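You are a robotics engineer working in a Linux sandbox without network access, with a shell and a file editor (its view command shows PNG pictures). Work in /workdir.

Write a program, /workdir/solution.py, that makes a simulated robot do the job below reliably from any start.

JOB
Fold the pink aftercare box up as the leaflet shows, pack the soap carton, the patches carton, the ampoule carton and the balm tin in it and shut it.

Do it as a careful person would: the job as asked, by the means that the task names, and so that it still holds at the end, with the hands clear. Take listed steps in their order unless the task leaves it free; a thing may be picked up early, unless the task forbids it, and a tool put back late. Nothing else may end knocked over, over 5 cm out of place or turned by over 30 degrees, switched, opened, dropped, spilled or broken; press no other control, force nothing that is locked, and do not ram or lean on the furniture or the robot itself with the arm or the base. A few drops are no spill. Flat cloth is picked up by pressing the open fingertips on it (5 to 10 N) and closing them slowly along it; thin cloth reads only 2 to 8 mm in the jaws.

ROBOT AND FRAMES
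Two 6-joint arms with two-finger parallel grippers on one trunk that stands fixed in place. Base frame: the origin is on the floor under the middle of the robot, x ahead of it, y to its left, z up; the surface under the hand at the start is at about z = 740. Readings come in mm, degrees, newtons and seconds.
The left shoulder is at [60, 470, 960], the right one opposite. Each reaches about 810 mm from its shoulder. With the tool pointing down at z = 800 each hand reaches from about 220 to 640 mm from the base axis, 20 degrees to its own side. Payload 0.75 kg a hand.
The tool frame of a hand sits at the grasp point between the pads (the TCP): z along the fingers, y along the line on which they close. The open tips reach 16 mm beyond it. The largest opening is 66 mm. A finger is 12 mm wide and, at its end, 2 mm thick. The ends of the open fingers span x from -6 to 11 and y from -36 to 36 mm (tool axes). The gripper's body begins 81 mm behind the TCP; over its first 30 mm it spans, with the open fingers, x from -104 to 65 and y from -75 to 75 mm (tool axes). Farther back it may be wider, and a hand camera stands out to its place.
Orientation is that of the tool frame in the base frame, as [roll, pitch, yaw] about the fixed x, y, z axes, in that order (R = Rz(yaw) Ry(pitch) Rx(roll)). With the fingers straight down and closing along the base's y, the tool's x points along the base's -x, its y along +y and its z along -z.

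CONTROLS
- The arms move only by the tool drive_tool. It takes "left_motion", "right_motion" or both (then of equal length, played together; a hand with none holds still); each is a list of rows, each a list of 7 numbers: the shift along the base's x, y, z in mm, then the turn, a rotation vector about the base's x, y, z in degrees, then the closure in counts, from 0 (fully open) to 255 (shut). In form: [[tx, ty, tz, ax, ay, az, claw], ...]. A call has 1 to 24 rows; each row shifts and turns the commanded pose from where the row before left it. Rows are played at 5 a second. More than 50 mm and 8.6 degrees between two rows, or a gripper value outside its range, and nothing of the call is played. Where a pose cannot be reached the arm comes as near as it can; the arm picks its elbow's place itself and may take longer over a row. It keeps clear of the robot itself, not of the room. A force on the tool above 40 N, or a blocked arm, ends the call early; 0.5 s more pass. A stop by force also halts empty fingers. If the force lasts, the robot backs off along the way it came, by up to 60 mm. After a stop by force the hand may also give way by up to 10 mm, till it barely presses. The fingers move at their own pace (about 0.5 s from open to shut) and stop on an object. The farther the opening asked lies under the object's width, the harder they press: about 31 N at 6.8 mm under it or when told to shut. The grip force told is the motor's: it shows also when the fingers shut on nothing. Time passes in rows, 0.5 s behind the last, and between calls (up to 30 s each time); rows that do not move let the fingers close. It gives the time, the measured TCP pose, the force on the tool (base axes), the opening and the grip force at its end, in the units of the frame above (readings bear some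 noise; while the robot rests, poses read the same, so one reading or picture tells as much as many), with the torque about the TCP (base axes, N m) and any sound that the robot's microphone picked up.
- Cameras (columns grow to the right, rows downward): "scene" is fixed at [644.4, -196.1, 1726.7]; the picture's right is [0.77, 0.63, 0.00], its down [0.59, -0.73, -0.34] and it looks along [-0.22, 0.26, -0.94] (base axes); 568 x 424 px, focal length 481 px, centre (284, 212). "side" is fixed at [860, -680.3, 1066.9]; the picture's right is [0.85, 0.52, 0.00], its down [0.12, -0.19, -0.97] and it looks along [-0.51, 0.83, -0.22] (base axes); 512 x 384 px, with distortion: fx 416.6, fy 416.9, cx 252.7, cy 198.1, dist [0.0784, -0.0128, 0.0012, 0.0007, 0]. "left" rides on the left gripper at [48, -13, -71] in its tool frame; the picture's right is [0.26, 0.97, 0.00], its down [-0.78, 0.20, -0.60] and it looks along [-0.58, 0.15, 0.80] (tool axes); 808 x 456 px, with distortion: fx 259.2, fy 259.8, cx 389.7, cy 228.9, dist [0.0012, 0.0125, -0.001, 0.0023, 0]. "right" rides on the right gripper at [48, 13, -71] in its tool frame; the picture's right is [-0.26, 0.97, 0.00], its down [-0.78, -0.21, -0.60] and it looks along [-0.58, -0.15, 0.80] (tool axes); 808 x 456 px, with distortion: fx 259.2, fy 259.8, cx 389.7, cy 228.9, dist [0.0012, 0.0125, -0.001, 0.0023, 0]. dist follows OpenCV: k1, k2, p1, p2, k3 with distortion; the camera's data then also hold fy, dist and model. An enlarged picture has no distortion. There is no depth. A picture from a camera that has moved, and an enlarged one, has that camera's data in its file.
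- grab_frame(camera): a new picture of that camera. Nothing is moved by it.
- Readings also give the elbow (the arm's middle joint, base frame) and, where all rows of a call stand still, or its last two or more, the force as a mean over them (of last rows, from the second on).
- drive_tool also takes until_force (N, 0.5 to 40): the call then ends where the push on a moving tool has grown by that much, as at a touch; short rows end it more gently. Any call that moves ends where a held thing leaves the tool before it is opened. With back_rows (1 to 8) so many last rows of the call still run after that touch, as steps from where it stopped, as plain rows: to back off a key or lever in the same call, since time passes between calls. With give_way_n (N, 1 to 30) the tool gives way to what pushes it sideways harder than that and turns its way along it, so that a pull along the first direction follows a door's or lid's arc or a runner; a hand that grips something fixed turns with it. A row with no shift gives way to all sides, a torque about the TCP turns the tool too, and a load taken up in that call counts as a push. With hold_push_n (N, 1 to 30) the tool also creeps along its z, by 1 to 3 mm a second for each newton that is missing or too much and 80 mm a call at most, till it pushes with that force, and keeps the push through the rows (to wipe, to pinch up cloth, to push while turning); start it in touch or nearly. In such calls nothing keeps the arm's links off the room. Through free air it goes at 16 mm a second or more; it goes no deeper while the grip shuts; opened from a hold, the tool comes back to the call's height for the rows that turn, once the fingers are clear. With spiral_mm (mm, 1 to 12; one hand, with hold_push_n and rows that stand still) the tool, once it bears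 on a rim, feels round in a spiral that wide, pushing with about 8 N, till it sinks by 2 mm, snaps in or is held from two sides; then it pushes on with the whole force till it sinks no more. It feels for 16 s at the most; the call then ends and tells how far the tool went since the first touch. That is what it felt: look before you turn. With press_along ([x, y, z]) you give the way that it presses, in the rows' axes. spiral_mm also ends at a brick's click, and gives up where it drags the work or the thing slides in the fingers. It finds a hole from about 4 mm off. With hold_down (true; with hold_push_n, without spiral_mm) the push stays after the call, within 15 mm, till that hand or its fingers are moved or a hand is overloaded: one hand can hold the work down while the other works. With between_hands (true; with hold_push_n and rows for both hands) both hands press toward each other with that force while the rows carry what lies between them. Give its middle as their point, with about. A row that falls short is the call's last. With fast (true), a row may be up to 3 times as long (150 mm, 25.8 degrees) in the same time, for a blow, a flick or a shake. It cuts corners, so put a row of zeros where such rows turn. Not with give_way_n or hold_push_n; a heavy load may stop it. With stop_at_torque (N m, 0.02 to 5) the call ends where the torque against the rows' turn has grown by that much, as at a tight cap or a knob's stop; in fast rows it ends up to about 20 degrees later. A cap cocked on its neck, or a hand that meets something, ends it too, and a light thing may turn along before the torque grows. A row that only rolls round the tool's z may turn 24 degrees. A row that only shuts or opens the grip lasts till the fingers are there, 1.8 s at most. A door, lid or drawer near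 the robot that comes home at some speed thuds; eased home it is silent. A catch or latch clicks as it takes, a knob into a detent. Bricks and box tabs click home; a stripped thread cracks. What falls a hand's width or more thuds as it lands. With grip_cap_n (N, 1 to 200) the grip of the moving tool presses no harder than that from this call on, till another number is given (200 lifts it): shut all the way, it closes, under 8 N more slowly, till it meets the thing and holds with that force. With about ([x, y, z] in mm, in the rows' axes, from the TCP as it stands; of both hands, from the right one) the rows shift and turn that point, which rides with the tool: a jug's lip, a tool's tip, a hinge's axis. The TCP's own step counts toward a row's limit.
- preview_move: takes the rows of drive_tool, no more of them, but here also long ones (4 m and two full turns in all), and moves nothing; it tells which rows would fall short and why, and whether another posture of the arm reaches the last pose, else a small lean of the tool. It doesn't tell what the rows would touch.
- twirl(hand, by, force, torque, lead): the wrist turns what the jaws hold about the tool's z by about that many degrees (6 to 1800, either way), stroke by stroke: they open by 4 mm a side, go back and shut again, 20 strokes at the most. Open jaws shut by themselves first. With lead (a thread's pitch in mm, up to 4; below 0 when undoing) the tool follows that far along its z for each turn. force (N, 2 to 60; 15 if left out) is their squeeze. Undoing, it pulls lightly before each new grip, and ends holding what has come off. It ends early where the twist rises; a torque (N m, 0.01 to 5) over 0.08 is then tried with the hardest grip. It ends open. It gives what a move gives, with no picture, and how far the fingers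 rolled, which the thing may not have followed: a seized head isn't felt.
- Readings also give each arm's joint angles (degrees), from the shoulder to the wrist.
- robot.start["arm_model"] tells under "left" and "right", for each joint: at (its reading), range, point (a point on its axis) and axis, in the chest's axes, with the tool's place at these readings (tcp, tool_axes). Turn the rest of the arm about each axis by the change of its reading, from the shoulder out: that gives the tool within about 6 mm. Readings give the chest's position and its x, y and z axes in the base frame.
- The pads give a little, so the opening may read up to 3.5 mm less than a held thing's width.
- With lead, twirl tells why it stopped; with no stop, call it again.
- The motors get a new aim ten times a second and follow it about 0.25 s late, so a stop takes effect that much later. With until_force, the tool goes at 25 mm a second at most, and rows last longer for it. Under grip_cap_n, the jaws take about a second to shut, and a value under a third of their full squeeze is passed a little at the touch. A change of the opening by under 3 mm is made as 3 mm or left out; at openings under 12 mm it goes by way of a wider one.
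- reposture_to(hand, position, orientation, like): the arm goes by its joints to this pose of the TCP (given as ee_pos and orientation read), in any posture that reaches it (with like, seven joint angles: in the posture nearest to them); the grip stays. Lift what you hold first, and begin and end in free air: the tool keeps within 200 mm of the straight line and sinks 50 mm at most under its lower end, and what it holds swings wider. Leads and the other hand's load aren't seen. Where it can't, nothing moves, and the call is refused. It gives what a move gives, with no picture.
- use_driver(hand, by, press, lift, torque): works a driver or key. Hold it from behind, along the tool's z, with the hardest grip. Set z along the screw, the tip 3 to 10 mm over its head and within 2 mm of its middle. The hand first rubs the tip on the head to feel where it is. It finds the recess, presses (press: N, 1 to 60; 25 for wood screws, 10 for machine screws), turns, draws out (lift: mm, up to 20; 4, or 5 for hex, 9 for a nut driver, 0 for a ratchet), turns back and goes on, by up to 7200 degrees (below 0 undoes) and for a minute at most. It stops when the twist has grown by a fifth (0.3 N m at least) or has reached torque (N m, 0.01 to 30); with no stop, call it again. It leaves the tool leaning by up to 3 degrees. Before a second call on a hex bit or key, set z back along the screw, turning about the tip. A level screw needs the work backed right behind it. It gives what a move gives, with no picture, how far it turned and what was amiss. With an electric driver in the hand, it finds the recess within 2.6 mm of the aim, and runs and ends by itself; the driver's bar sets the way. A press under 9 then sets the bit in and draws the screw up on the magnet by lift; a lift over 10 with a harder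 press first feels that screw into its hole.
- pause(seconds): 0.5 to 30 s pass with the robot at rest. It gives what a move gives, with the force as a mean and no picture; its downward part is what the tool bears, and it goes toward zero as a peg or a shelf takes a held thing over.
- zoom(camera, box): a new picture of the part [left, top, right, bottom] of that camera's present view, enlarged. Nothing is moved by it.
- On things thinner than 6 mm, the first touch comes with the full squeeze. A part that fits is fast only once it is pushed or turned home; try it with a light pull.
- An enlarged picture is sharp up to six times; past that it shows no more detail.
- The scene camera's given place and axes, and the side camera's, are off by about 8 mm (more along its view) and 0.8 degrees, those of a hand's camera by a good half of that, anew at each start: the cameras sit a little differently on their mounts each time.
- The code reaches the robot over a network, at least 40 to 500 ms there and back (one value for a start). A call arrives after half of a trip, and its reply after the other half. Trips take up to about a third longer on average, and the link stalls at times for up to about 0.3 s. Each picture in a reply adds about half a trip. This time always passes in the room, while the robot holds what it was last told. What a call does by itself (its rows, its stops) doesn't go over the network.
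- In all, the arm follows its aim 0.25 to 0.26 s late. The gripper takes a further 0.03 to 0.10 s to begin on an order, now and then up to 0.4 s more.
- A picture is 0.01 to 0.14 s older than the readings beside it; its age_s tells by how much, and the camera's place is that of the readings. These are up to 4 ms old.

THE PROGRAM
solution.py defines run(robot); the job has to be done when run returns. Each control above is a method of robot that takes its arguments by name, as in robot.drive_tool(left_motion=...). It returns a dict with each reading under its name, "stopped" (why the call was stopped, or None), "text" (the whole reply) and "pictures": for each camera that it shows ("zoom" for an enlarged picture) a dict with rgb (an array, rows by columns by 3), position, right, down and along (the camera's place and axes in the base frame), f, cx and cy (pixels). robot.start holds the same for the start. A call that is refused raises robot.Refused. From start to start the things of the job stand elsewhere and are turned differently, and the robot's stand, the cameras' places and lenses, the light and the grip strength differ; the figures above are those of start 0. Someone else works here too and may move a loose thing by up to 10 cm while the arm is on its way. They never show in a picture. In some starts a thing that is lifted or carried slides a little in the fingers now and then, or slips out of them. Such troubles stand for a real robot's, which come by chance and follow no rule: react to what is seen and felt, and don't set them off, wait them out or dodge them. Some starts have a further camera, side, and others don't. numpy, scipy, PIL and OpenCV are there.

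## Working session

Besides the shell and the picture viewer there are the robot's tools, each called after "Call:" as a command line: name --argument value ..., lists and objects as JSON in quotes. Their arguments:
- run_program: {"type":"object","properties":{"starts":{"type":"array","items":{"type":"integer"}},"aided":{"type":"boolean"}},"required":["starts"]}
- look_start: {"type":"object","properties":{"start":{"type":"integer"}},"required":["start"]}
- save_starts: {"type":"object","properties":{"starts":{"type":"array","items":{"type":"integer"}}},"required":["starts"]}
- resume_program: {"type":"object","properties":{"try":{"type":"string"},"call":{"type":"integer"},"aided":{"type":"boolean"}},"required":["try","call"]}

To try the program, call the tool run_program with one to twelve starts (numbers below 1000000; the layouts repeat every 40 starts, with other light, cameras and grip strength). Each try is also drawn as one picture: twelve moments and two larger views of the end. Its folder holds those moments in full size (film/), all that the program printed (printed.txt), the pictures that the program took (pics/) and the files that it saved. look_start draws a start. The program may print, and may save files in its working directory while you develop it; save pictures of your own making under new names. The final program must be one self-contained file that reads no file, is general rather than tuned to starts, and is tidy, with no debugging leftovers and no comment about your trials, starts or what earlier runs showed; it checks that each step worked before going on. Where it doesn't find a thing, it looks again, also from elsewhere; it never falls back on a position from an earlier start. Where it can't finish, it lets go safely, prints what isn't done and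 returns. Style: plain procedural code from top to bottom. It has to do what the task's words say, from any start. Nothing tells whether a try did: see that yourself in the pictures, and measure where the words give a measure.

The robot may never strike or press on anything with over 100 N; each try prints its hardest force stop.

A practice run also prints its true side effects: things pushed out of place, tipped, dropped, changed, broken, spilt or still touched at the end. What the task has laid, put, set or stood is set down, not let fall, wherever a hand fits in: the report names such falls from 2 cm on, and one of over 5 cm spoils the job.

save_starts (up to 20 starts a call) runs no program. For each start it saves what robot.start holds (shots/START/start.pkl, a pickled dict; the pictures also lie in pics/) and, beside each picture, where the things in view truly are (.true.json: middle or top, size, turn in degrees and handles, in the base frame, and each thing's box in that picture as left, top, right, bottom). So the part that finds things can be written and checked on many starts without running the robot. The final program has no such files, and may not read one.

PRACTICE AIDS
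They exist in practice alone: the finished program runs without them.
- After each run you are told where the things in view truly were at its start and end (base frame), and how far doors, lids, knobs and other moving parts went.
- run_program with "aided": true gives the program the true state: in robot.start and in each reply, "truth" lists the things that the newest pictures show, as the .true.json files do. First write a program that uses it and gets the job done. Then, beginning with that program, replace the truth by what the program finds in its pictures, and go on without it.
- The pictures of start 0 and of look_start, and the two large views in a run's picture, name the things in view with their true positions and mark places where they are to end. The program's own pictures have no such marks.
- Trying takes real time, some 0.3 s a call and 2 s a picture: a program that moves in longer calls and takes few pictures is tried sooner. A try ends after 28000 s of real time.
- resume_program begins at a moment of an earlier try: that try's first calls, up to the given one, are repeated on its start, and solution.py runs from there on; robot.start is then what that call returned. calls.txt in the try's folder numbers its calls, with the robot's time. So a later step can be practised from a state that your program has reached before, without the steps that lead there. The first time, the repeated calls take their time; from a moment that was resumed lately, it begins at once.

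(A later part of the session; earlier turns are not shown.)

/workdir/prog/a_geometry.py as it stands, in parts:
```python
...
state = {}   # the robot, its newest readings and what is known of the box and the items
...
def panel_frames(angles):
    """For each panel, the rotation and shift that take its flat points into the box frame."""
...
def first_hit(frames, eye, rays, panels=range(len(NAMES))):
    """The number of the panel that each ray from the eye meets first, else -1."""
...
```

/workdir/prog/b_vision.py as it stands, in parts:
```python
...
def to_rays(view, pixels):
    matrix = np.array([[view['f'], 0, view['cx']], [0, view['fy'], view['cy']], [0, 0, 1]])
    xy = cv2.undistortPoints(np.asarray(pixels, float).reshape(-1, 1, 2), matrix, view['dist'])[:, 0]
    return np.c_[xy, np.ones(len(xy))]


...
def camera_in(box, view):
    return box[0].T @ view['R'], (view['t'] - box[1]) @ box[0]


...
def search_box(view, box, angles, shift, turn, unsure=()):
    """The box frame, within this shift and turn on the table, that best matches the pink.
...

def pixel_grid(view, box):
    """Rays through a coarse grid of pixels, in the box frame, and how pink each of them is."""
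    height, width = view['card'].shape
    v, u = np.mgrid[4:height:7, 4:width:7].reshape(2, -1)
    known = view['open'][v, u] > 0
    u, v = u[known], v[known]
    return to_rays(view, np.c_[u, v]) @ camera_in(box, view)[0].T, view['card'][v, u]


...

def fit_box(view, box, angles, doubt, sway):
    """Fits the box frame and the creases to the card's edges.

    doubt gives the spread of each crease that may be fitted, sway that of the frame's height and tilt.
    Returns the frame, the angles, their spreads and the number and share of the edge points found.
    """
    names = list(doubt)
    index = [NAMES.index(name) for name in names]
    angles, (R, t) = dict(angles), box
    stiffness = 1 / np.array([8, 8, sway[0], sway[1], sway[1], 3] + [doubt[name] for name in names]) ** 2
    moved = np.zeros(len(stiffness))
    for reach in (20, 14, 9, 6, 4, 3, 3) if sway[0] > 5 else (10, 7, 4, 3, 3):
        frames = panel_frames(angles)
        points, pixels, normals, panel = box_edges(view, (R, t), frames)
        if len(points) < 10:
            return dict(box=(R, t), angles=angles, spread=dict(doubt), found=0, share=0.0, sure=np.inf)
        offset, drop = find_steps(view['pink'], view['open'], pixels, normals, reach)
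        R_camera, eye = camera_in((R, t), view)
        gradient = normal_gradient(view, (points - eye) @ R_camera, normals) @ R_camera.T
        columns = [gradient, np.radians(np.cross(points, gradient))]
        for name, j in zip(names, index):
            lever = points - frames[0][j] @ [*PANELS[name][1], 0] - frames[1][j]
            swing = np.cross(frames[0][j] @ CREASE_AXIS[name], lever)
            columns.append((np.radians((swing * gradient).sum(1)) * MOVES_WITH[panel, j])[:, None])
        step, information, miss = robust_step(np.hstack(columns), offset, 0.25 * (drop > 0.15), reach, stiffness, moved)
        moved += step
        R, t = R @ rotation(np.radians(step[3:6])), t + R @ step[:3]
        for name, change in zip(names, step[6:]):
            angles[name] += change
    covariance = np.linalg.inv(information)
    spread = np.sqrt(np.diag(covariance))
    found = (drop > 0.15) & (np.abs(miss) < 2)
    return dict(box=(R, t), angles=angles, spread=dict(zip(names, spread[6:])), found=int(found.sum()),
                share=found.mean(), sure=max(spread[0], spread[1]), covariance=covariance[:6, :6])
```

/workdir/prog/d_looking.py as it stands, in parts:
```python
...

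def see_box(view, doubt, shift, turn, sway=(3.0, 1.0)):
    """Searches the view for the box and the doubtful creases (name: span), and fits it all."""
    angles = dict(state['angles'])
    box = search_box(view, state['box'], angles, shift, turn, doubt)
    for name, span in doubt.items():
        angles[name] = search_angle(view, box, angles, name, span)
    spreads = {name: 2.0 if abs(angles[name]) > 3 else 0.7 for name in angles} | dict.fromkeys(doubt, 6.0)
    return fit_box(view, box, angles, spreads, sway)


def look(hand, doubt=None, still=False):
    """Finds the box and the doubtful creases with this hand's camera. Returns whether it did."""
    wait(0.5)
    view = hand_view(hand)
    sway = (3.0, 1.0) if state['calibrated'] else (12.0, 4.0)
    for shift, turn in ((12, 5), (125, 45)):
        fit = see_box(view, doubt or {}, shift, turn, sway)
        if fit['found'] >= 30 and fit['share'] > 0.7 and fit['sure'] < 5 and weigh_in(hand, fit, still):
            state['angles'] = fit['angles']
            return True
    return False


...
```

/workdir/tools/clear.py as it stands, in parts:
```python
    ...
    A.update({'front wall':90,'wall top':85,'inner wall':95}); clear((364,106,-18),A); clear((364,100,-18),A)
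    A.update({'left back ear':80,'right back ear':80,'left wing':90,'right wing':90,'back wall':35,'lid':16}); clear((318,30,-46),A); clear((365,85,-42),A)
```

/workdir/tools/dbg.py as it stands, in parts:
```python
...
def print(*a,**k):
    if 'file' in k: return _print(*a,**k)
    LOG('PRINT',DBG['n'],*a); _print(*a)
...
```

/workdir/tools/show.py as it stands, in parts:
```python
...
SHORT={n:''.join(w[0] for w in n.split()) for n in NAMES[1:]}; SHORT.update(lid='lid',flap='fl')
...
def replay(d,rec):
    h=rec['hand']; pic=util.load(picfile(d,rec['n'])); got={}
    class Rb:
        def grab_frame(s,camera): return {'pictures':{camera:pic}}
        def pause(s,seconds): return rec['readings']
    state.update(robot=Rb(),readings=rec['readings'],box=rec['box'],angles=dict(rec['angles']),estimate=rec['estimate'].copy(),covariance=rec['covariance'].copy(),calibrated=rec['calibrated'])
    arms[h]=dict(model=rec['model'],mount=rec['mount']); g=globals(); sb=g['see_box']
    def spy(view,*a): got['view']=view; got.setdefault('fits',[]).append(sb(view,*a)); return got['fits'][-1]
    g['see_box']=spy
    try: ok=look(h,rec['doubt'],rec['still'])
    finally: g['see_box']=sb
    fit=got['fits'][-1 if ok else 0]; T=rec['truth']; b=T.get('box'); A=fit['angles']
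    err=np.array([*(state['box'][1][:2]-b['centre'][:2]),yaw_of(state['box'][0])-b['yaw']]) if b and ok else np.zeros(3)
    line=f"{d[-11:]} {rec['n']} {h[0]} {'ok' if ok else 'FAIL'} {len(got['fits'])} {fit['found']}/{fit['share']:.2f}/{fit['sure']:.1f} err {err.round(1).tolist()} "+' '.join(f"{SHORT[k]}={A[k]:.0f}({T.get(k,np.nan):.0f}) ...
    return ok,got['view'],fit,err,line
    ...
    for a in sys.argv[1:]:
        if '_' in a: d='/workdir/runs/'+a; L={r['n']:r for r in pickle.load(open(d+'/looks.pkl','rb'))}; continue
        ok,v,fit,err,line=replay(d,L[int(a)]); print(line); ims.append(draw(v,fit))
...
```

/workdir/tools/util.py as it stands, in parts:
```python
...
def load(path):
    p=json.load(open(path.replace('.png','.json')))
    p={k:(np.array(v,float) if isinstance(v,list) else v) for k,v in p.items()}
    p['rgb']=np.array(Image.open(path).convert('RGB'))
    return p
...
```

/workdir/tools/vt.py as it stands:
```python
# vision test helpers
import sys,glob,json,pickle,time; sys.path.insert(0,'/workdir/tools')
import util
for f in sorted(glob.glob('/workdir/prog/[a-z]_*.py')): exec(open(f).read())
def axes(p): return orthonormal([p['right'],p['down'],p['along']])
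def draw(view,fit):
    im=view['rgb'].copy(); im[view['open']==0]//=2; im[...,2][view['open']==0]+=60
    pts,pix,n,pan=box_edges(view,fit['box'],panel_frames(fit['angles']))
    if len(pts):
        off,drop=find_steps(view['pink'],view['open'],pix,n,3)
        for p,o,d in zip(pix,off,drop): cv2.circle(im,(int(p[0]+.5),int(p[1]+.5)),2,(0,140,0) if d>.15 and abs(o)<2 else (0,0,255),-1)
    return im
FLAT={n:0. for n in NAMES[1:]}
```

View /tmp/a.png

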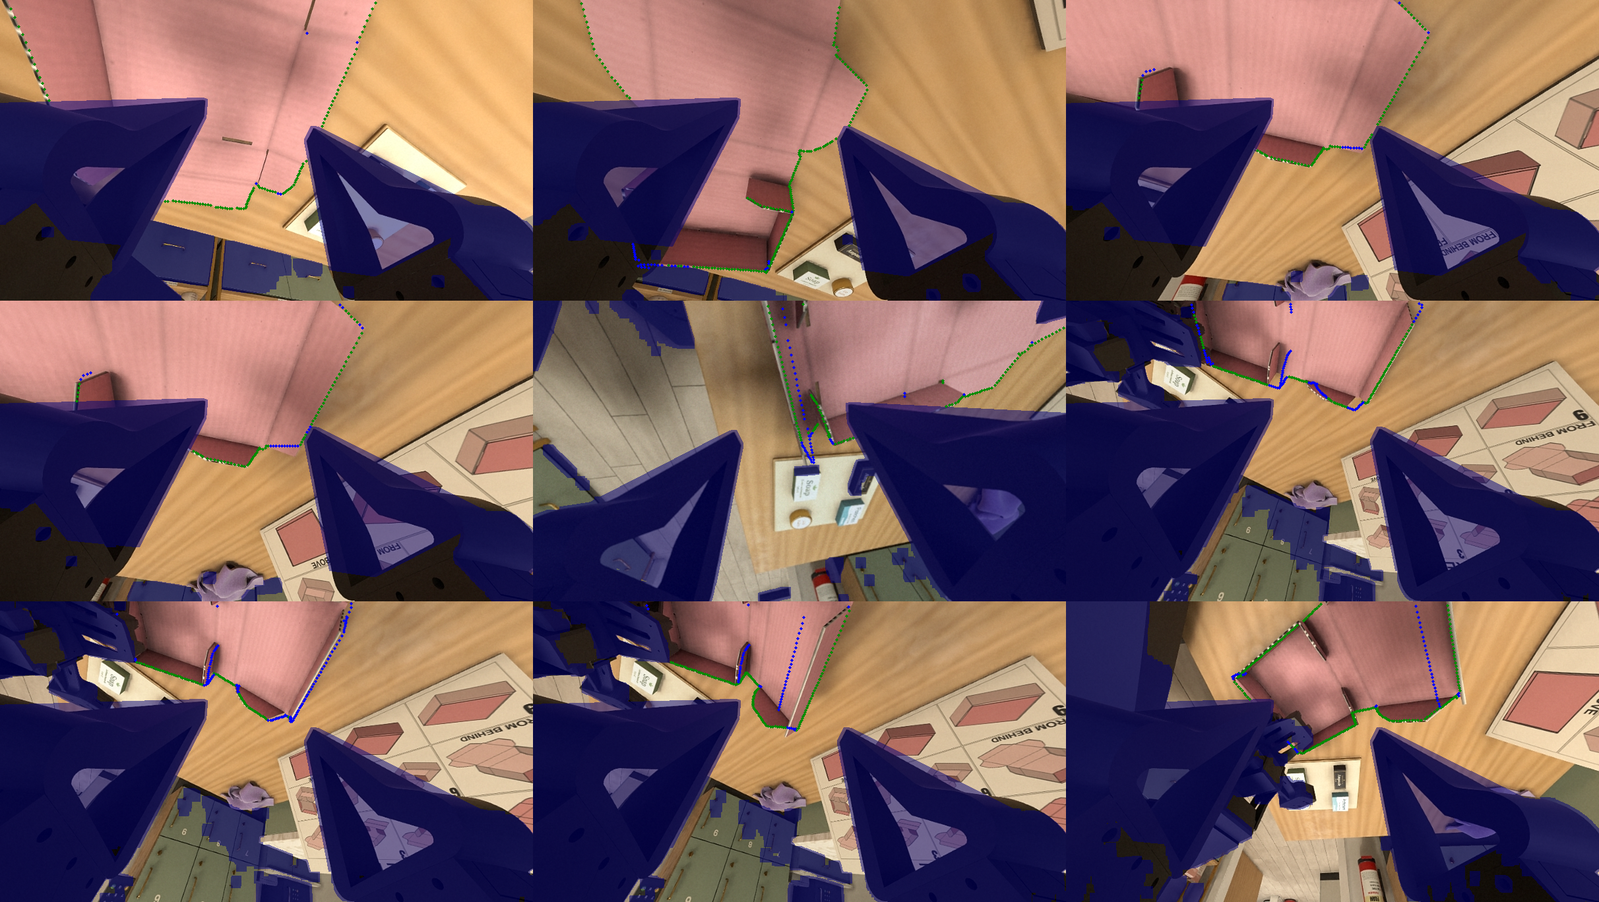

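```bash
cd /workdir; cp -r prog /tmp/prog_056; python3 - <<'E'
import re
s=open('prog/b_vision.py').read()
a=s.index('def pixel_grid'); b=s.index('def fit_box')
s=s[:a]+'''def pink_covered(view, box, frames):
    """How many points of a coarse grid in the picture the card would cover that are pink, less those that are not."""
    if 'grid' not in view:
        height, width = view['card'].shape
        v, u = np.mgrid[4:height:7, 4:width:7].reshape(2, -1)
        known = view['open'][v, u] > 0
        view['grid'] = to_rays(view, np.c_[u, v][known]), view['card'][v, u][known]
    rays, card = view['grid']
    R, eye = camera_in(box, view)
    return card[first_hit(frames, eye, rays @ R.T) >= 0].sum()


'''+s[b:]
s=s.replace("found=0, share=0.0, sure=np.inf)","found=0, share=0.0, sure=np.inf, score=-np.inf)")
s=s.replace('''    return dict(box=(R, t), angles=angles, spread=dict(zip(names, spread[6:])), found=int(found.sum()),
                share=found.mean(), sure=max(spread[0], spread[1]), covariance=covariance[:6, :6])''','''    score = (np.where(found, 1 - 0.25 * miss ** 2, -1).sum() + pink_covered(view, (R, t), panel_frames(angles))
             - 0.5 * stiffness @ moved ** 2)
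    return dict(box=(R, t), angles=angles, spread=dict(zip(names, spread[6:])), found=int(found.sum()),
                share=found.mean(), sure=max(spread[0], spread[1]), covariance=covariance[:6, :6], score=score)''')
open('prog/b_vision.py','w').write(s)
s=open('prog/d_looking.py').read()
a=s.index('def see_box'); b=s.index('def look(')
s=s[:a]+'''def see_box(view, doubt, shift, turn, sway=(3.0, 1.0)):
    """Searches the view for the box, and fits it from many values of each doubtful crease (name: span)."""
    angles = state['angles']
    box = search_box(view, state['box'], angles, shift, turn, doubt)
    spreads = {name: 2.0 if abs(angles[name]) > 3 else 0.7 for name in angles} | dict.fromkeys(doubt, 6.0)
    best = fit_box(view, box, angles, spreads, sway)
    for name, span in doubt.items():
        start = angles | {other: best['angles'][other] for other in doubt}
        for angle in np.arange(max(0, angles[name] - span), angles[name] + span + 1, 10):
            fit = fit_box(view, box, start | {name: angle}, spreads, sway)
            best = max(best, fit, key=lambda fit: fit['score'])
    return best


'''+s[b:]
open('prog/d_looking.py','w').write(s)
E
cat > tools/evalv.py <<'E'
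# evalv.py run_dir ... : replays all looks with doubt; priors of undoubted creases are set to the truth
import sys; ARGS=sys.argv[1:]; sys.argv=sys.argv[:1]
exec(open('/workdir/tools/show.py').read())
from multiprocessing import Pool
def job(a):
    d,rec=a; t=time.time()
    ok,v,fit,err,line=replay(d,rec); T=rec['truth']
    e=max([abs(fit['angles'][k]-T[k]) for k in rec['doubt'] if k in T] or [0])
    return ok,e,np.abs(err[:2]).max(),line,time.time()-t
jobs=[]
for a in ARGS:
    for d in sorted(glob.glob('/workdir/runs/'+a+'*')):
        last={}
        for r in pickle.load(open(d+'/looks.pkl','rb')):
            last.update({k:v for k,v in r['truth'].items() if k in SHORT})
            if r['calibrated'] and r['doubt']:
                if d.endswith('056_start5') and r['n']>505: r['angles']['flap']=72.; r['truth'].setdefault('flap',72.)
                if d.endswith('056_start5') and 520<r['n']<575: r['truth'].setdefault('lid',0.); r['angles'].update({'lid':0.,'back wall':0.})
                if d.endswith('056_start5') and 575<r['n']<645: r['angles'].update({'lid':14.,'back wall':18.})
                if d.endswith('056_start5') and 645<r['n']: r['angles'].update({'lid':16.,'back wall':35.})
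                if d.endswith('056_start5') and r['n'] in(489,502): r['angles']['flap']=20.;  r['doubt']={'flap':60}
                jobs.append((d,r))
with Pool(2) as p: out=p.map(job,jobs)
for ok,e,pe,line,t in out:
    if not ok or e>4.5 or pe>5.5: print(line[6:])
print(len(out),'fail',sum(not o[0] for o in out),'rms angle',np.sqrt(np.mean([o[1]**2 for o in out if o[0]])).round(1),'time',np.mean([o[4] for o in out]).round(1))
E
time OMP_NUM_THREADS=1 python3 tools/evalv.py 056
```

```text
tart0 59 l ok 1 173/0.98/0.4 err [-3.3, -8.2, 0.3] ls=1(0)~1.4
tart0 72 l ok 1 154/0.99/1.1 err [-2.1, -7.3, 0.3] ls=29(28)~2.3
tart0 86 l ok 1 169/0.98/0.5 err [-3.1, -8.3, -0.0] ls=44(45)~1.6
tart0 100 l ok 1 181/0.99/0.5 err [-2.9, -7.5, 0.0] ls=68(69)~1.0
tart0 113 l ok 1 185/0.99/0.5 err [-1.6, -7.8, -0.3] ls=77(78)~0.9
tart0 129 l ok 1 122/1.00/1.5 err [-2.7, -8.0, -0.8] rs=1(0)~1.5
tart0 142 l ok 1 118/1.00/1.4 err [-2.2, -8.2, -0.8] rs=1(1)~1.5
tart0 155 l ok 1 117/1.00/1.4 err [-2.3, -8.2, 0.1] rs=4(4)~1.7
tart0 168 l ok 1 107/0.98/1.9 err [-1.9, -8.5, -0.3] rs=28(27)~3.1
tart0 182 l ok 1 109/0.99/2.1 err [-2.4, -9.2, -0.3] rs=41(43)~2.8
tart0 196 l ok 1 113/1.00/2.0 err [-1.3, -8.5, -0.4] rs=67(67)~1.6
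tart0 209 l ok 1 116/1.00/1.9 err [-1.9, -7.4, -0.4] rs=80(80)~1.3
tart0 255 l ok 1 93/0.97/0.9 err [-4.1, -8.2, 0.0] iw=2(-0)~3.2
tart0 268 l ok 1 81/0.93/1.0 err [-3.2, -9.8, -0.5] iw=13(13)~4.6
tart0 281 l ok 1 80/0.93/1.3 err [-3.8, -8.5, -0.5] iw=34(31)~3.9
tart0 298 r ok 1 129/0.97/1.0 err [2.2, -3.1, -0.2] fw=-1(0)~2.0 wt=17(8)~1.9 iw=25(32)~3.1
tart0 309 l ok 1 81/0.93/1.3 err [-3.3, -7.7, -1.0] fw=5(0)~1.5 wt=17(8)~1.9 iw=14(32)~4.0
tart0 317 r ok 1 140/0.97/0.7 err [3.4, -2.0, 0.4] fw=5(0)~1.5 wt=19(8)~1.9 iw=11(32)~3.2
tart0 326 r ok 1 115/0.85/1.3 err [1.6, -2.5, 0.3] fw=44(38)~1.2 wt=19(9)~2.0 iw=24(42)~6.0
tart0 349 r ok 1 114/0.75/1.5 err [9.6, -2.7, 1.1] ls=89(78)~2.0 rs=87(80)~1.6 lfe=90(78)~1.3 rfe=88(80)~1.2 fw=45(52)~1.3 wt=84(10)~2.0 iw=96(60)~2.0
tart0 361 r ok 1 141/0.97/1.7 err [5.4, -2.8, 0.7] ls=81(76)~2.0 lfe=90(78)~2.0 rfe=89(79)~2.0 fw=45(51)~2.4 wt=45(10)~1.9 iw=33(60)~3.0
tart0 384 r FAIL 2 102/0.68/1.6 err [0.0, 0.0, 0.0] ls=89(78)~2.0 rs=87(80)~1.4 lfe=89(78)~2.0 rfe=89(80)~2.0 fw=53(52)~1.6 wt=84(33)~2.0 iw=96(70)~2.0
tart0 388 r ok 1 179/0.82/0.8 err [-7.1, -22.4, -0.0] ls=85(78)~1.4 rs=86(80)~1.0 lfe=89(78)~2.0 rfe=89(80)~2.0 fw=86(52)~2.5 wt=84(33)~2.0 iw=96(70)~2.0
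tart0 391 r FAIL 2 64/0.53/2.0 err [0.0, 0.0, 0.0] ls=85(78)~2.0 rs=85(80)~1.6 lfe=89(78)~2.0 rfe=89(80)~2.0 fw=73(52)~1.2 wt=84(33)~2.0 iw=96(70)~2.0
tart0 395 r ok 1 201/0.87/1.7 err [0.5, -6.0, 0.1] lfe=89(78)~2.0 rfe=89(80)~2.0 fw=52(52)~1.3 wt=84(33)~2.0 iw=96(70)~2.0
tart0 398 r FAIL 2 62/0.50/1.8 err [0.0, 0.0, 0.0] ls=83(78)~2.0 lfe=89(78)~2.0 rfe=89(80)~2.0 fw=77(52)~1.8 wt=84(33)~2.0 iw=96(70)~2.0
tart0 405 r FAIL 2 165/0.60/2.9 err [0.0, 0.0, 0.0] lfe=89(78)~2.0 rfe=89(80)~2.0 fw=92(52)~6.0 wt=84(33)~2.0 iw=96(70)~2.0
tart0 408 r ok 1 203/0.89/1.2 err [-1.6, -4.2, -0.4] lfe=89(78)~2.0 rfe=89(80)~2.0 fw=81(52)~2.0 wt=84(33)~2.0 iw=96(70)~2.0
tart0 411 r FAIL 2 100/0.67/1.6 err [0.0, 0.0, 0.0] lfe=89(78)~2.0 rfe=89(80)~2.0 fw=55(52)~1.8 wt=84(33)~2.0 iw=96(70)~2.0
tart0 480 r ok 1 156/0.80/1.2 err [1.9, -6.1, 1.1] lfe=89(78)~2.0 rfe=87(77)~1.1 fw=6(13)~1.8 wt=82(34)~1.9 iw=47(88)~2.7
tart0 484 r FAIL 2 110/0.64/1.3 err [0.0, 0.0, 0.0] lfe=89(78)~2.0 rfe=89(77)~2.0 fw=23(13)~4.1 wt=83(34)~2.0 iw=53(88)~5.1
tart0 487 r FAIL 2 92/0.51/4.5 err [0.0, 0.0, 0.0] lfe=89(78)~2.0 fw=72(13)~3.6 iw=136(88)~6.0
tart0 490 r ok 1 211/0.85/1.2 err [-0.8, -8.5, -0.1] lfe=88(78)~1.8 fw=17(13)~1.0 wt=82(34)~1.9 iw=50(88)~4.0
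tart0 493 r ok 1 161/0.88/1.2 err [2.9, -7.2, 0.3] lfe=88(78)~2.0 fw=6(13)~1.8 wt=81(34)~1.9 iw=49(88)~2.8
tart0 502 r ok 1 108/0.80/1.6 err [4.0, -5.1, 0.3] lfe=88(78)~2.0 fw=34(20)~2.6 wt=18(34)~1.9 iw=28(88)~4.4
tart0 525 r FAIL 2 48/0.39/2.2 err [0.0, 0.0, 0.0] ls=89(66)~2.0 rs=89(67)~1.9 lfe=88(78)~1.6 rfe=89(79)~1.1 fw=45(12)~6.0 wt=84(43)~2.0 iw=96(129)~2.0
tart0 529 r FAIL 2 115/0.47/1.7 err [0.0, 0.0, 0.0] ls=89(66)~1.7 rs=88(67)~1.3 lfe=89(78)~2.0 rfe=89(79)~2.0 fw=46(12)~2.7 wt=84(43)~2.0 iw=96(129)~2.0
tart0 532 r FAIL 2 185/0.70/2.1 err [0.0, 0.0, 0.0] ls=88(66)~1.9 rs=89(67)~2.0 lfe=89(78)~2.0 rfe=89(79)~2.0 fw=91(12)~4.1 wt=84(43)~2.0 iw=96(129)~2.0
tart0 535 r FAIL 2 122/0.62/3.0 err [0.0, 0.0, 0.0] ls=89(66)~2.0 rs=88(67)~1.5 lfe=89(78)~2.0 rfe=89(79)~2.0 fw=80(12)~2.6 wt=84(43)~2.0 iw=96(129)~2.0
tart0 538 r FAIL 2 96/0.53/3.2 err [0.0, 0.0, 0.0] ls=87(66)~1.8 rs=86(67)~1.4 lfe=89(78)~2.0 rfe=89(79)~2.0 fw=94(12)~4.2 wt=84(43)~2.0 iw=96(129)~2.0
tart3 69 l ok 1 179/0.96/0.4 err [6.4, 8.1, 1.0] ls=1(0)~1.7
tart3 82 l ok 1 170/0.99/0.5 err [6.1, 8.7, 1.3] ls=24(25)~2.7
tart3 96 l ok 1 173/0.98/0.5 err [7.5, 8.9, 0.8] ls=41(42)~2.0
tart3 110 l ok 1 182/0.98/0.5 err [7.6, 8.6, 0.9] ls=67(66)~1.1
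tart3 123 l ok 1 187/0.99/0.6 err [7.7, 8.7, 0.8] ls=78(78)~1.0
tart3 126 l ok 1 117/1.00/1.6 err [8.5, 7.0, 0.9] rs=0(0)~1.7
tart3 139 l ok 1 112/1.00/1.5 err [8.6, 8.5, 1.1] rs=4(4)~2.0
tart3 152 l ok 1 108/1.00/1.2 err [8.3, 8.2, 1.5] rs=19(20)~3.0
tart3 166 l ok 1 110/0.98/2.0 err [8.7, 6.5, 1.6] rs=37(37)~3.2
tart3 180 l ok 1 113/1.00/2.0 err [8.9, 6.8, 1.6] rs=71(71)~1.6
tart3 194 l ok 1 116/1.00/1.9 err [8.7, 7.8, 1.6] rs=82(82)~1.3
tart3 240 l ok 1 81/0.98/1.2 err [9.9, 7.1, 1.8] iw=0(0)~3.2
tart3 243 l ok 1 75/0.89/1.2 err [10.8, 12.2, 1.8] iw=10(0)~5.1
tart5 254 l ok 1 88/0.97/0.9 err [1.0, 0.6, -0.9] iw=19(13)~4.5
tart5 359 l ok 1 217/0.90/0.6 err [3.3, -2.6, -0.1] rw=26(17)~5.2
tart5 372 l ok 1 173/0.92/0.6 err [2.5, -1.2, -0.2] rw=32(28)~4.4
tart5 521 l FAIL 2 114/0.54/1.3 err [0.0, 0.0, 0.0] fw=95(90)~1.7 iw=95(104)~2.0 bw=-3(-0)~3.0 lid=4(0)~3.9 fl=92(72)~2.0
tart5 527 l FAIL 2 106/0.51/1.5 err [0.0, 0.0, 0.0] fw=95(90)~1.8 iw=95(104)~2.0 bw=-7(-0)~3.1 lid=13(0)~4.0 fl=85(72)~2.2
tart5 533 l FAIL 2 132/0.68/1.3 err [0.0, 0.0, 0.0] iw=95(104)~2.0 bw=-7(-0)~2.7 lid=10(0)~3.4 fl=77(72)~1.9
tart5 539 l FAIL 2 108/0.52/1.6 err [0.0, 0.0, 0.0] fw=96(90)~1.8 iw=95(104)~2.0 bw=-9(-0)~3.1 lid=17(0)~4.1 fl=87(72)~2.3
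tart5 561 l ok 1 148/0.74/1.3 err [2.5, -0.0, -0.2] iw=95(105)~2.0 bw=2(-0)~2.6 lid=-2(0)~3.1 fl=78(72)~1.6
tart5 567 l ok 2 165/0.85/1.0 err [0.2, -0.5, 0.2] iw=95(105)~2.0 bw=-5(-0)~2.6 lid=7(0)~3.2 fl=75(72)~1.6
tart5 587 l ok 1 196/0.91/0.6 err [-1.8, -2.7, -0.6] iw=95(105)~2.0 bw=15(20)~2.4 lid=5(nan)~2.8 fl=75(72)~1.1
tart5 593 l ok 1 195/0.89/0.6 err [-1.2, -2.3, -0.5] iw=95(105)~2.0 bw=15(20)~2.4 lid=5(nan)~2.8 fl=75(72)~1.1
tart5 599 l ok 1 198/0.92/0.6 err [-1.3, -1.8, -0.5] ls=94(89)~1.5 iw=95(105)~2.0 bw=15(20)~2.4 lid=5(nan)~2.9 fl=75(72)~1.2
tart5 641 l ok 1 155/0.75/0.9 err [7.1, -3.2, -0.8] ls=94(89)~2.0 wt=80(74)~2.0 iw=94(106)~2.0 bw=22(24)~1.9 lid=3(nan)~2.6 fl=68(72)~1.5
tart5 653 l ok 1 193/0.92/0.7 err [-2.0, -3.7, -0.3] ls=94(89)~1.7 iw=94(106)~2.0 bw=38(44)~1.9 lid=7(nan)~2.3 fl=67(72)~6.0
tart5 668 l FAIL 2 127/0.54/1.9 err [0.0, 0.0, 0.0] ls=94(89)~2.0 fw=96(90)~1.7 iw=94(106)~2.0 bw=37(nan)~2.9 lid=24(nan)~3.8 fl=52(70)~1.7
tart5 671 l ok 1 163/0.89/0.7 err [0.0, -3.6, -0.3] ls=95(89)~1.5 iw=94(106)~2.0 bw=39(43)~1.9 lid=6(nan)~2.6 fl=77(72)~6.0
tart6 72 l ok 1 172/0.99/0.4 err [-5.7, -0.4, -0.3] ls=29(26)~2.3
tart6 249 r ok 1 235/0.90/0.4 err [2.3, 5.9, 1.1] lfe=77(77)~0.7
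tart6 255 l ok 1 98/0.93/0.9 err [0.1, -2.3, 0.0] iw=10(-0)~4.0
tart6 268 l ok 1 89/0.97/0.8 err [-0.8, -1.3, -0.0] iw=18(11)~3.8
157 fail 17 rms angle 9.6 time 0.4
real	0m35.243s
user	0m58.888s
sys	0m0.896s
```

```bash
cd /workdir; for s in 5 0 3 6; do echo start $s; grep catch_edge runs/056_start$s/trace.txt | awk '{for(i=1;i<=NF;i++) if($i=="w"){print $1, $(i+1); break}}' | paste -sd' ' | fold -w 200; grep "~ catch" runs/056_start$s/log.txt | cut -c1-40 | paste -sd' ' | sed 's/  */ /g'; done
```

```text
start 5
63 62.4/63 64 53.1/57 65 48.5/54 66 47.5/54 133 62.0/63 134 56.1/57 135 0.0/54 136 0.0/54 146 62.0/63 147 57.1/57 148 47.2/54 149 47.2/54 245 62.0/62 246 55.4/56 247 51.5/54 248 51.2/54 337 52.1/53 33
8 45.5/47 339 12.2/44 340 0.0/44 350 53.5/53 351 45.2/47 352 21.1/44 353 0.0/44 408 53.5/53 409 45.5/47 410 42.6/44 411 42.6/44 452 55.1/56 453 48.2/50 454 41.9/47 455 39.6/47 480 56.1/56 481 43.6/50 
482 35.3/47 483 34.6/47 493 55.8/56 494 31.0/50 495 8.6/47 496 3.3/47
 ~ catch_edge 67 ls52 [378.0, 158.0, - ~ catch_edge 137 rs5 ls79 [378.0, 164 ~ catch_edge 150 rs54 ls79 [373.0, 16 ~ catch_edge 249 iw33 wt20 rfe78 lfe7 ~ catch_edge 341 rw3 rbe86 lbe84 rs89 ~ catch_edge 354 rw17 rbe86 lbe84 rs8 ~ catch_edge 412 lw57 lbe83 rw89 rbe8 ~ catch_edge 456 fl51 rw89 lw89 rbe86 ~ catch_edge 484 fl76 rw89 lw89 rbe86 ~ catch_edge 497 fl130 rw89 lw89 lbe8
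start 0
63 62.4/63 64 54.4/57 65 50.8/54 66 50.4/54 133 62.0/63 134 58.8/57 135 4.4/54 136 0.0/54 146 62.8/63 147 56.0/57 148 0.0/54 149 0.0/54 159 62.4/63 160 55.2/57 161 47.6/54 162 47.2/54 259 62.4/62 260 
55.2/56 261 51.2/54 262 51.2/54 272 62.0/62 273 51.6/56 274 44.8/54 275 44.0/54
 ~ catch_edge 67 ls54 [376.0, 172.0, - ~ catch_edge 137 ls77 [379.0, 160.0, ~ catch_edge 150 rs4 ls77 [375.0, 166 ~ catch_edge 163 rs53 ls77 [370.0, 17 ~ catch_edge 263 iw33 wt20 rfe77 lfe7 ~ catch_edge 276 iw60 wt14 rfe77 lfe7
start 3
73 62.8/63 74 54.2/57 75 47.0/54 76 47.0/54 130 62.2/63 131 56.2/57 132 22.8/54 133 0.0/54 143 63.0/63 144 57.5/57 145 44.0/54 146 0.0/54
 ~ catch_edge 77 ls51 [359.0, 162.0, - ~ catch_edge 134 rs4 ls78 [373.0, 154 ~ catch_edge 147 rs21 ls78 [368.0, 16
start 6
63 62.1/63 64 53.7/57 65 50.0/54 66 47.0/54 132 62.4/63 133 58.1/57 134 20.5/54 135 0.0/54 145 62.4/63 146 58.1/57 147 35.9/54 148 0.0/54 259 61.8/62 260 55.9/56 261 52.4/54 262 52.4/54
 ~ catch_edge 67 ls52 [377.0, 160.0, - ~ catch_edge 136 ls78 [382.0, 161.0, ~ catch_edge 149 rs11 ls78 [383.0, 16 ~ catch_edge 263 iw29 wt23 rfe78 lfe7
```

```bash
cd /workdir; sed -n '/STEP 4/,$p' runs/056_start3/log.txt | cut -c1-200 | head -30; awk '$1>=243 && $1<=252' runs/056_start3/trace.txt | cut -c1-260; echo; sed -n '/STEP 4/,$p' runs/056_start6/log.txt | cut -c1-200 | head -24; awk '$1>=278 && $1<=300' runs/056_start6/trace.txt | cut -c1-200; echo; awk '$1>=263 && $1<=293' runs/056_start5/trace.txt | cut -c1-230
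```

```text
STEP 4 roll the front wall in call 237 t 483
 look 240 loosen_inner_wall l   81/0.98/1.2 [380.0, 101.0, -32.0] err [10.0, 7.0, 2.0] nudge 0.1 iw=-1(0)
 look 243 loosen_inner_wall l   74/0.88/1.0 [381.0, 106.0, -32.0] err [11.0, 12.0, 2.0] nudge 0.1 iw=18(0)
 look 246 slide_blank l   100/1.00/1.3 [380.0, 102.0, -32.0] err [10.0, 8.0, 2.0] nudge 0.0 
  TEXT 249 ['stopped in row 7 (right hand): the force on the tool passed its limit at 40 N (the readings are from after the stop); the commande']
PRINT 249 Could not roll the front wall in: stopped in row 7 (right hand): the force on the tool passed its limit at 40 N (the readings are from after the stop); the commanded pose is now the measured
 look 260 find_box l  wide 271/0.92/0.5 [426.0, 102.0, -45.0] err [7.0, 10.0, 2.0] nudge 0.5 
 look 263 slide_blank l   106/0.99/1.2 [427.0, 101.0, -46.0] err [8.0, 9.0, 1.0] nudge 0.3 
  TEXT 266 ['stopped in row 9 (right hand): the force on the tool passed its limit at 40 N (the readings are from after the stop); the commande']
PRINT 266 Could not roll the front wall in: stopped in row 9 (right hand): the force on the tool passed its limit at 40 N (the readings are from after the stop); the commanded pose is now the measured
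 look 277 find_box l   277/0.97/0.5 [460.0, 100.0, -55.0] err [7.0, 10.0, 2.0] nudge 0.6 rfe=78(72) iw=16(0)
 look 280 slide_blank l   125/0.98/1.2 [463.0, 99.0, -55.0] err [10.0, 9.0, 2.0] nudge 0.3 
  TEXT 284 ['stopped in row 5 (right hand): the force on the tool passed its limit at 41 N (the readings are from after the stop); the commande']
PRINT 284 Could not roll the front wall in: stopped in row 5 (right hand): the force on the tool passed its limit at 41 N (the readings are from after the stop); the commanded pose is now the measured
GAVE UP
244 travel  l [-31.5, 201.1, 132.7] off [-1.5, 1.0, 0.2] F [8.0, 1.0, -1.0] w 65.8/66 g 0.1
245 look  l [-31.4, 201.1, 132.9] off [-1.5, 1.0, 0.5] F [8.0, 1.0, -1.0] w 65.8/66 g 0.0 r [158.3, -354.5, 242.9] off [-1.1, 1.4, -1.1] F [2.0, 5.0, 2.0] w 65.8/66 g 0.0
247 travel  r [37.6, -92.8, 92.9] off [-2.4, 2.2, 0.4] F [-0.0, -13.0, -0.0] w 0.0/0 g 25.1
248 slide_blank  l [-32.8, 200.6, 13.7] off [-2.8, 0.5, -0.8] F [0.0, 1.0, 2.0] w 35.8/0 g 0.1 r [35.3, -82.9, 42.6] off [-4.7, 11.3, 28.3] F [-1.0, -7.0, 23.0] w 0.0/0 g 25.3
249 slide_blank STOP l [-33.4, 197.6, 2.2] off [-3.3, -2.4, -0.3] F [-3.0, -1.0, 0.0] w 5.0/0 g 0.0 r [29.9, -81.1, 42.7] off [-10.0, 13.0, 40.3] F [-2.0, -1.0, 2.0] w 0.0/0 g 0.0
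250 let_go  l [-26.4, 199.0, 66.0] off [6.1, 1.2, 8.9] F [-1.0, 0.0, -3.0] w 30.0/30 g 0.1
251 rise  l [-25.9, 199.2, 138.1] off [6.7, 1.5, 8.2] F [-0.0, -1.0, -4.0] w 30.0/30 g 0.0
252 rise  l [-27.6, 197.7, 137.2] off [5.1, 0.1, 7.2] F [8.0, 1.0, -1.0] w 30.0/30 g 0.0 r [30.3, -79.9, 42.6] off [0.3, 1.2, -0.0] F [-1.0, 6.0, -0.0] w 0.0/0 g 0.1

STEP 4 roll the front wall in call 252 t 483
 look 255 loosen_inner_wall l   87/0.94/1.2 [375.0, 97.0, -33.0] err [0.0, -2.0, -0.0] nudge 0.1 iw=7(-0)
   level_tilt 258 inner wall 8 62.5 -> -3.0 
   ~ catch_edge 263 iw29 wt23 rfe78 lfe77 rs76 ls74 [375.0, 99.0, -33.0, 0.0]
 look 268 loosen_inner_wall l   89/0.97/0.8 [373.0, 104.0, -31.0] err [-1.0, -1.0, -0.0] nudge 0.1 iw=16(11)
 look 271 pin l   163/1.00/0.8 [370.0, 103.0, -31.0] err [-4.0, -2.0, 0.0] nudge 0.1 
 look 276 fold_front r   140/0.94/0.5 [382.0, 103.0, -30.0] err [1.0, 4.0, 1.0] nudge 0.1 iw=19(11)
   ~ raise_front 282 iw29 wt29 ls74 fw94 rfe106 lfe106 rs75 [381.0, 99.0, -31.0, 0.0]
   raise_front 283 ->  
 look 286 fold_front r   108/0.72/1.5 [383.0, 104.0, -30.0] err [2.0, 5.0, 1.0] nudge 0.1 fw=56(53) iw=18(14)
   ~ roll_front 290 wt40 iw32 fw97 ls76 rfe123 lfe121 rs75 [381.0, 99.0, -31.0, 0.0]
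  TEXT 292 ['stopped in row 6 (right hand): the force on the tool passed its limit at 40 N (the readings are from after the stop); the commande']
PRINT 292 Could not roll the front wall in: stopped in row 6 (right hand): the force on the tool passed its limit at 40 N (the readings are from after the stop); the commanded pose is now the measured
 look 303 find_box l  wide 257/0.97/0.5 [416.0, 161.0, -30.0] err [-2.0, -1.0, 0.0] nudge 0.2 
 look 306 slide_blank l   123/1.00/1.1 [414.0, 163.0, -30.0] err [-4.0, 1.0, -0.0] nudge 0.1 
   slide_blank 311 ->  
 look 314 arrange l  wide 136/0.99/0.9 [419.0, 165.0, -29.0] err [-2.0, -1.0, -0.0] nudge 0.1 
 look 317 arrange l   125/1.00/1.1 [418.0, 167.0, -29.0] err [-3.0, 1.0, -0.0] nudge 0.1 
 look 320 slide_blank l   126/1.00/1.2 [418.0, 167.0, -29.0] err [-3.0, 1.0, -0.0] nudge 0.1 
   slide_blank 325 ->  
 look 328 arrange l  wide 135/0.99/0.9 [421.0, 168.0, -28.0] err [-3.0, -1.0, -0.0] nudge 0.1 
 look 331 arrange l   124/1.00/1.2 [421.0, 169.0, -28.0] err [-3.0, 0.0, -0.0] nudge 0.1 
 look 334 slide_blank l   125/1.00/1.2 [421.0, 169.0, -28.0] err [-3.0, 0.0, -0.0] nudge 0.1 
   slide_blank 339 ->  
278 raise_front  r [9.1, -153.5, 11.8] off [1.1, -3.3, -1.4] F [-1.0, -11.0, 4.0] w 30.2/30 g 1.8
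279 raise_front  r [9.7, -31.0, 81.0] off [1.7, -8.1, 12.4] F [-1.0, -12.0, 6.0] w 29.7/30 g 0.2
280 raise_front  r [9.6, -21.8, 74.8] off [1.5, 1.0, 6.2] F [1.0, -13.0, 6.0] w 29.7/30 g 0.0
281 raise_front  l [-62.0, 43.7, 3.3] off [-7.1, -1.2, -1.1] F [-6.0, 1.0, 28.0] w 0.0/0 g 6.6 r [9.7, -21.8, 74.4] off [1.6, 1.1, 5.8] F [-0.0, -12.0, 6.0] w 29.4/30 g 0.1
283 raise_front  r [9.6, -90.8, 126.3] off [1.6, -1.6, -1.0] F [1.0, 11.0, -2.0] w 29.7/30 g 0.0
284 travel  r [9.9, -115.5, 133.5] off [1.9, -0.5, -1.5] F [2.0, 11.0, -1.0] w 65.9/66 g 0.1
285 look  l [-62.0, 43.6, 3.3] off [-7.1, -1.3, -1.1] F [-7.0, 0.0, 30.0] w 0.0/0 g 5.7 r [9.9, -116.3, 133.7] off [1.8, -1.3, -1.3] F [1.0, 10.0, -1.0] w 65.9/66 g 0.1
287 roll_front  r [9.4, -141.2, 82.7] off [1.4, -1.0, 1.0] F [-1.0, 1.0, 2.0] w 65.9/66 g 0.1
288 roll_front  r [9.3, -65.4, 57.9] off [1.3, -1.2, 14.4] F [0.0, -24.0, 18.0] w 63.5/66 g 0.0
289 roll_front  l [-62.3, 43.3, 3.0] off [-6.9, -1.0, -1.4] F [-8.0, 2.0, 30.0] w 0.0/0 g 5.7 r [9.6, -65.1, 56.0] off [1.5, -0.9, 12.6] F [0.0, -19.0, 15.0] w 64.3/66 g 0.1
291 roll_front  r [9.4, -54.0, 57.2] off [1.3, 0.8, 20.6] F [-0.0, -23.0, 22.0] w 42.7/45 g 0.0
292 roll_front STOP r [9.0, -51.4, 58.3] off [1.0, 8.9, 39.9] F [-0.0, 7.0, 4.0] w 35.9/23 g 0.1
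293 let_go  l [-56.6, 61.0, 74.2] off [12.7, -2.9, 19.8] F [5.0, -1.0, -3.0] w 25.1/25 g 0.0
294 rise  l [-53.2, 61.9, 153.5] off [16.0, -2.1, 21.2] F [0.0, 1.0, -3.0] w 25.1/25 g 0.1
295 let_go  r [8.9, -47.6, 130.5] off [-0.0, 5.5, 17.0] F [0.0, -2.0, -4.0] w 61.3/62 g 0.0
296 rise  r [8.1, -46.2, 151.7] off [-0.8, 6.7, 19.6] F [-1.0, -7.0, -1.0] w 61.3/62 g 0.1
297 rise  l [-53.5, 62.0, 153.6] off [15.7, -2.0, 21.3] F [-1.0, 0.0, -3.0] w 25.1/25 g 0.0 r [8.4, -53.5, 128.7] off [-0.5, 0.3, -3.4] F [-0.0, 8.0, 1.0] w 61.3/62 g 0.1
298 travel  r [140.9, -358.9, 244.7] off [-1.6, 1.6, 0.8] F [2.0, 6.0, 1.0] w 65.9/66 g 0.0
299 rise  l [-53.0, 62.4, 174.6] off [16.1, -1.6, 22.3] F [0.0, 1.0, -4.0] w 25.1/25 g 0.1
300 travel  l [-26.7, 54.3, 253.7] off [13.1, -1.9, 13.2] F [-7.0, 2.0, -3.0] w 65.9/66 g 0.0

263 raise_front  r [4.9, -163.2, 22.6] off [-3.1, -2.3, -1.4] F [-0.0, 1.0, 2.0] w 30.0/30 g 0.1
264 raise_front  r [5.6, -153.8, 12.3] off [-2.4, -3.8, -1.6] F [-1.0, -10.0, 4.0] w 30.7/30 g 2.3
265 raise_front  r [6.7, -30.7, 80.0] off [-1.2, -7.7, 11.4] F [-0.0, -11.0, 4.0] w 30.0/30 g 0.0
266 raise_front  r [6.3, -20.5, 76.0] off [-1.6, 2.5, 7.3] F [1.0, -10.0, 6.0] w 29.7/30 g 0.1
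267 raise_front  l [-48.5, 43.9, 3.3] off [-2.9, -1.6, -1.2] F [-2.0, -0.0, 25.0] w 0.0/0 g 12.4 r [6.4, -20.1, 75.3] off [-1.5, 2.9, 6.7] F [-0.0, -9.0, 5.0] w 29.7/30 g 0.1
269 raise_front  r [8.2, -90.9, 126.8] off [0.3, -1.5, -0.6] F [0.0, 10.0, -2.0] w 30.0/30 g 0.0
270 travel  r [9.2, -116.4, 134.4] off [1.2, -1.3, -0.6] F [1.0, 9.0, -1.0] w 66.0/66 g 0.0
271 look  l [-48.5, 43.9, 3.3] off [-2.9, -1.6, -1.2] F [-2.0, -1.0, 27.0] w 0.0/0 g 12.7 r [8.9, -117.1, 134.3] off [0.9, -2.0, -0.7] F [0.0, 9.0, -2.0] w 66.0/66 g 0.0
273 roll_front  r [7.7, -146.3, 77.5] off [-0.3, -1.7, -1.4] F [1.0, 0.0, 3.0] w 66.0/66 g 0.1
274 roll_front  r [6.8, -56.8, 56.5] off [-1.1, 6.9, 12.9] F [0.0, -5.0, 9.0] w 66.0/66 g 0.2
275 roll_front  l [-47.5, 43.8, 3.3] off [-2.9, -1.6, -1.2] F [-1.0, -1.0, 26.0] w 0.0/0 g 12.5 r [6.6, -57.1, 55.6] off [-1.3, 6.7, 12.0] F [-1.0, -2.0, 8.0] w 66.0/66 g 0.4
277 roll_front  r [6.8, -47.2, 50.9] off [-1.1, 7.2, 14.2] F [1.0, -4.0, 10.0] w 46.5/45 g 2.2
278 roll_front  r [6.9, -45.6, 50.2] off [-1.0, 14.0, 31.7] F [-1.0, 14.0, 19.0] w 40.3/23 g 9.4
279 roll_front  r [7.1, -49.7, 49.4] off [-0.8, 12.2, 29.3] F [-0.0, 2.0, 13.0] w 32.3/9 g 17.0
280 roll_front  r [7.0, -51.0, 49.4] off [-0.9, 11.1, 29.3] F [-1.0, 2.0, 13.0] w 32.0/9 g 10.0
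281 roll_front  r [7.2, -62.8, 9.3] off [-0.7, 0.2, -2.7] F [0.0, 7.0, 9.0] w 8.6/9 g 12.1
282 unpin  l [-41.1, 42.4, 6.8] off [3.3, -2.9, 2.2] F [-3.0, 0.0, -3.0] w 0.0/0 g 12.3
283 rise  l [-44.2, 42.6, 94.9] off [0.3, -2.8, -0.1] F [-1.0, 0.0, -4.0] w 0.0/0 g 12.5
284 press_tabs_home  l [-69.2, -62.7, 64.4] off [-1.2, -0.2, -3.6] F [-1.0, -1.0, 2.0] w 0.0/0 g 12.4
285 press_tabs_home  l [-69.2, -63.7, 54.5] off [-1.2, -1.2, 0.5] F [-1.0, 1.0, 27.0] w 0.0/0 g 12.2
286 press_tabs_home  l [-69.2, -63.7, 54.1] off [-1.2, -1.2, 0.1] F [1.0, -1.0, 29.0] w 0.0/0 g 12.7
287 press_tabs_home  l [-69.2, -63.6, 53.4] off [-1.3, -1.1, -0.6] F [2.0, -1.0, 28.0] w 0.0/0 g 12.4 r [7.6, -64.8, 6.7] off [-0.4, -1.7, -5.3] F [-1.0, 4.0, 3.0] w 8.6/9 g 12.7
289 press_tabs_home  l [-109.0, 28.8, 114.9] off [0.8, -1.2, -0.2] F [4.0, -2.0, -3.0] w 0.0/0 g 12.8
290 press_tabs_home  r [7.6, -63.8, 12.8] off [-0.4, -0.7, -1.2] F [-1.0, 3.0, -4.0] w 8.6/9 g 12.3
291 press_tabs_home  r [7.5, -59.7, 23.5] off [-0.4, 3.2, 8.2] F [-1.0, 2.0, -2.0] w 39.6/40 g 0.1
292 rise  r [8.0, -62.5, 91.2] off [0.0, 0.5, 0.5] F [0.0, 2.0, -3.0] w 39.6/40 g 0.1
293 travel  r [10.7, -115.2, 134.1] off [2.7, -0.1, -0.9] F [1.0, 10.0, -1.0] w 66.0/66 g 0.1
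```

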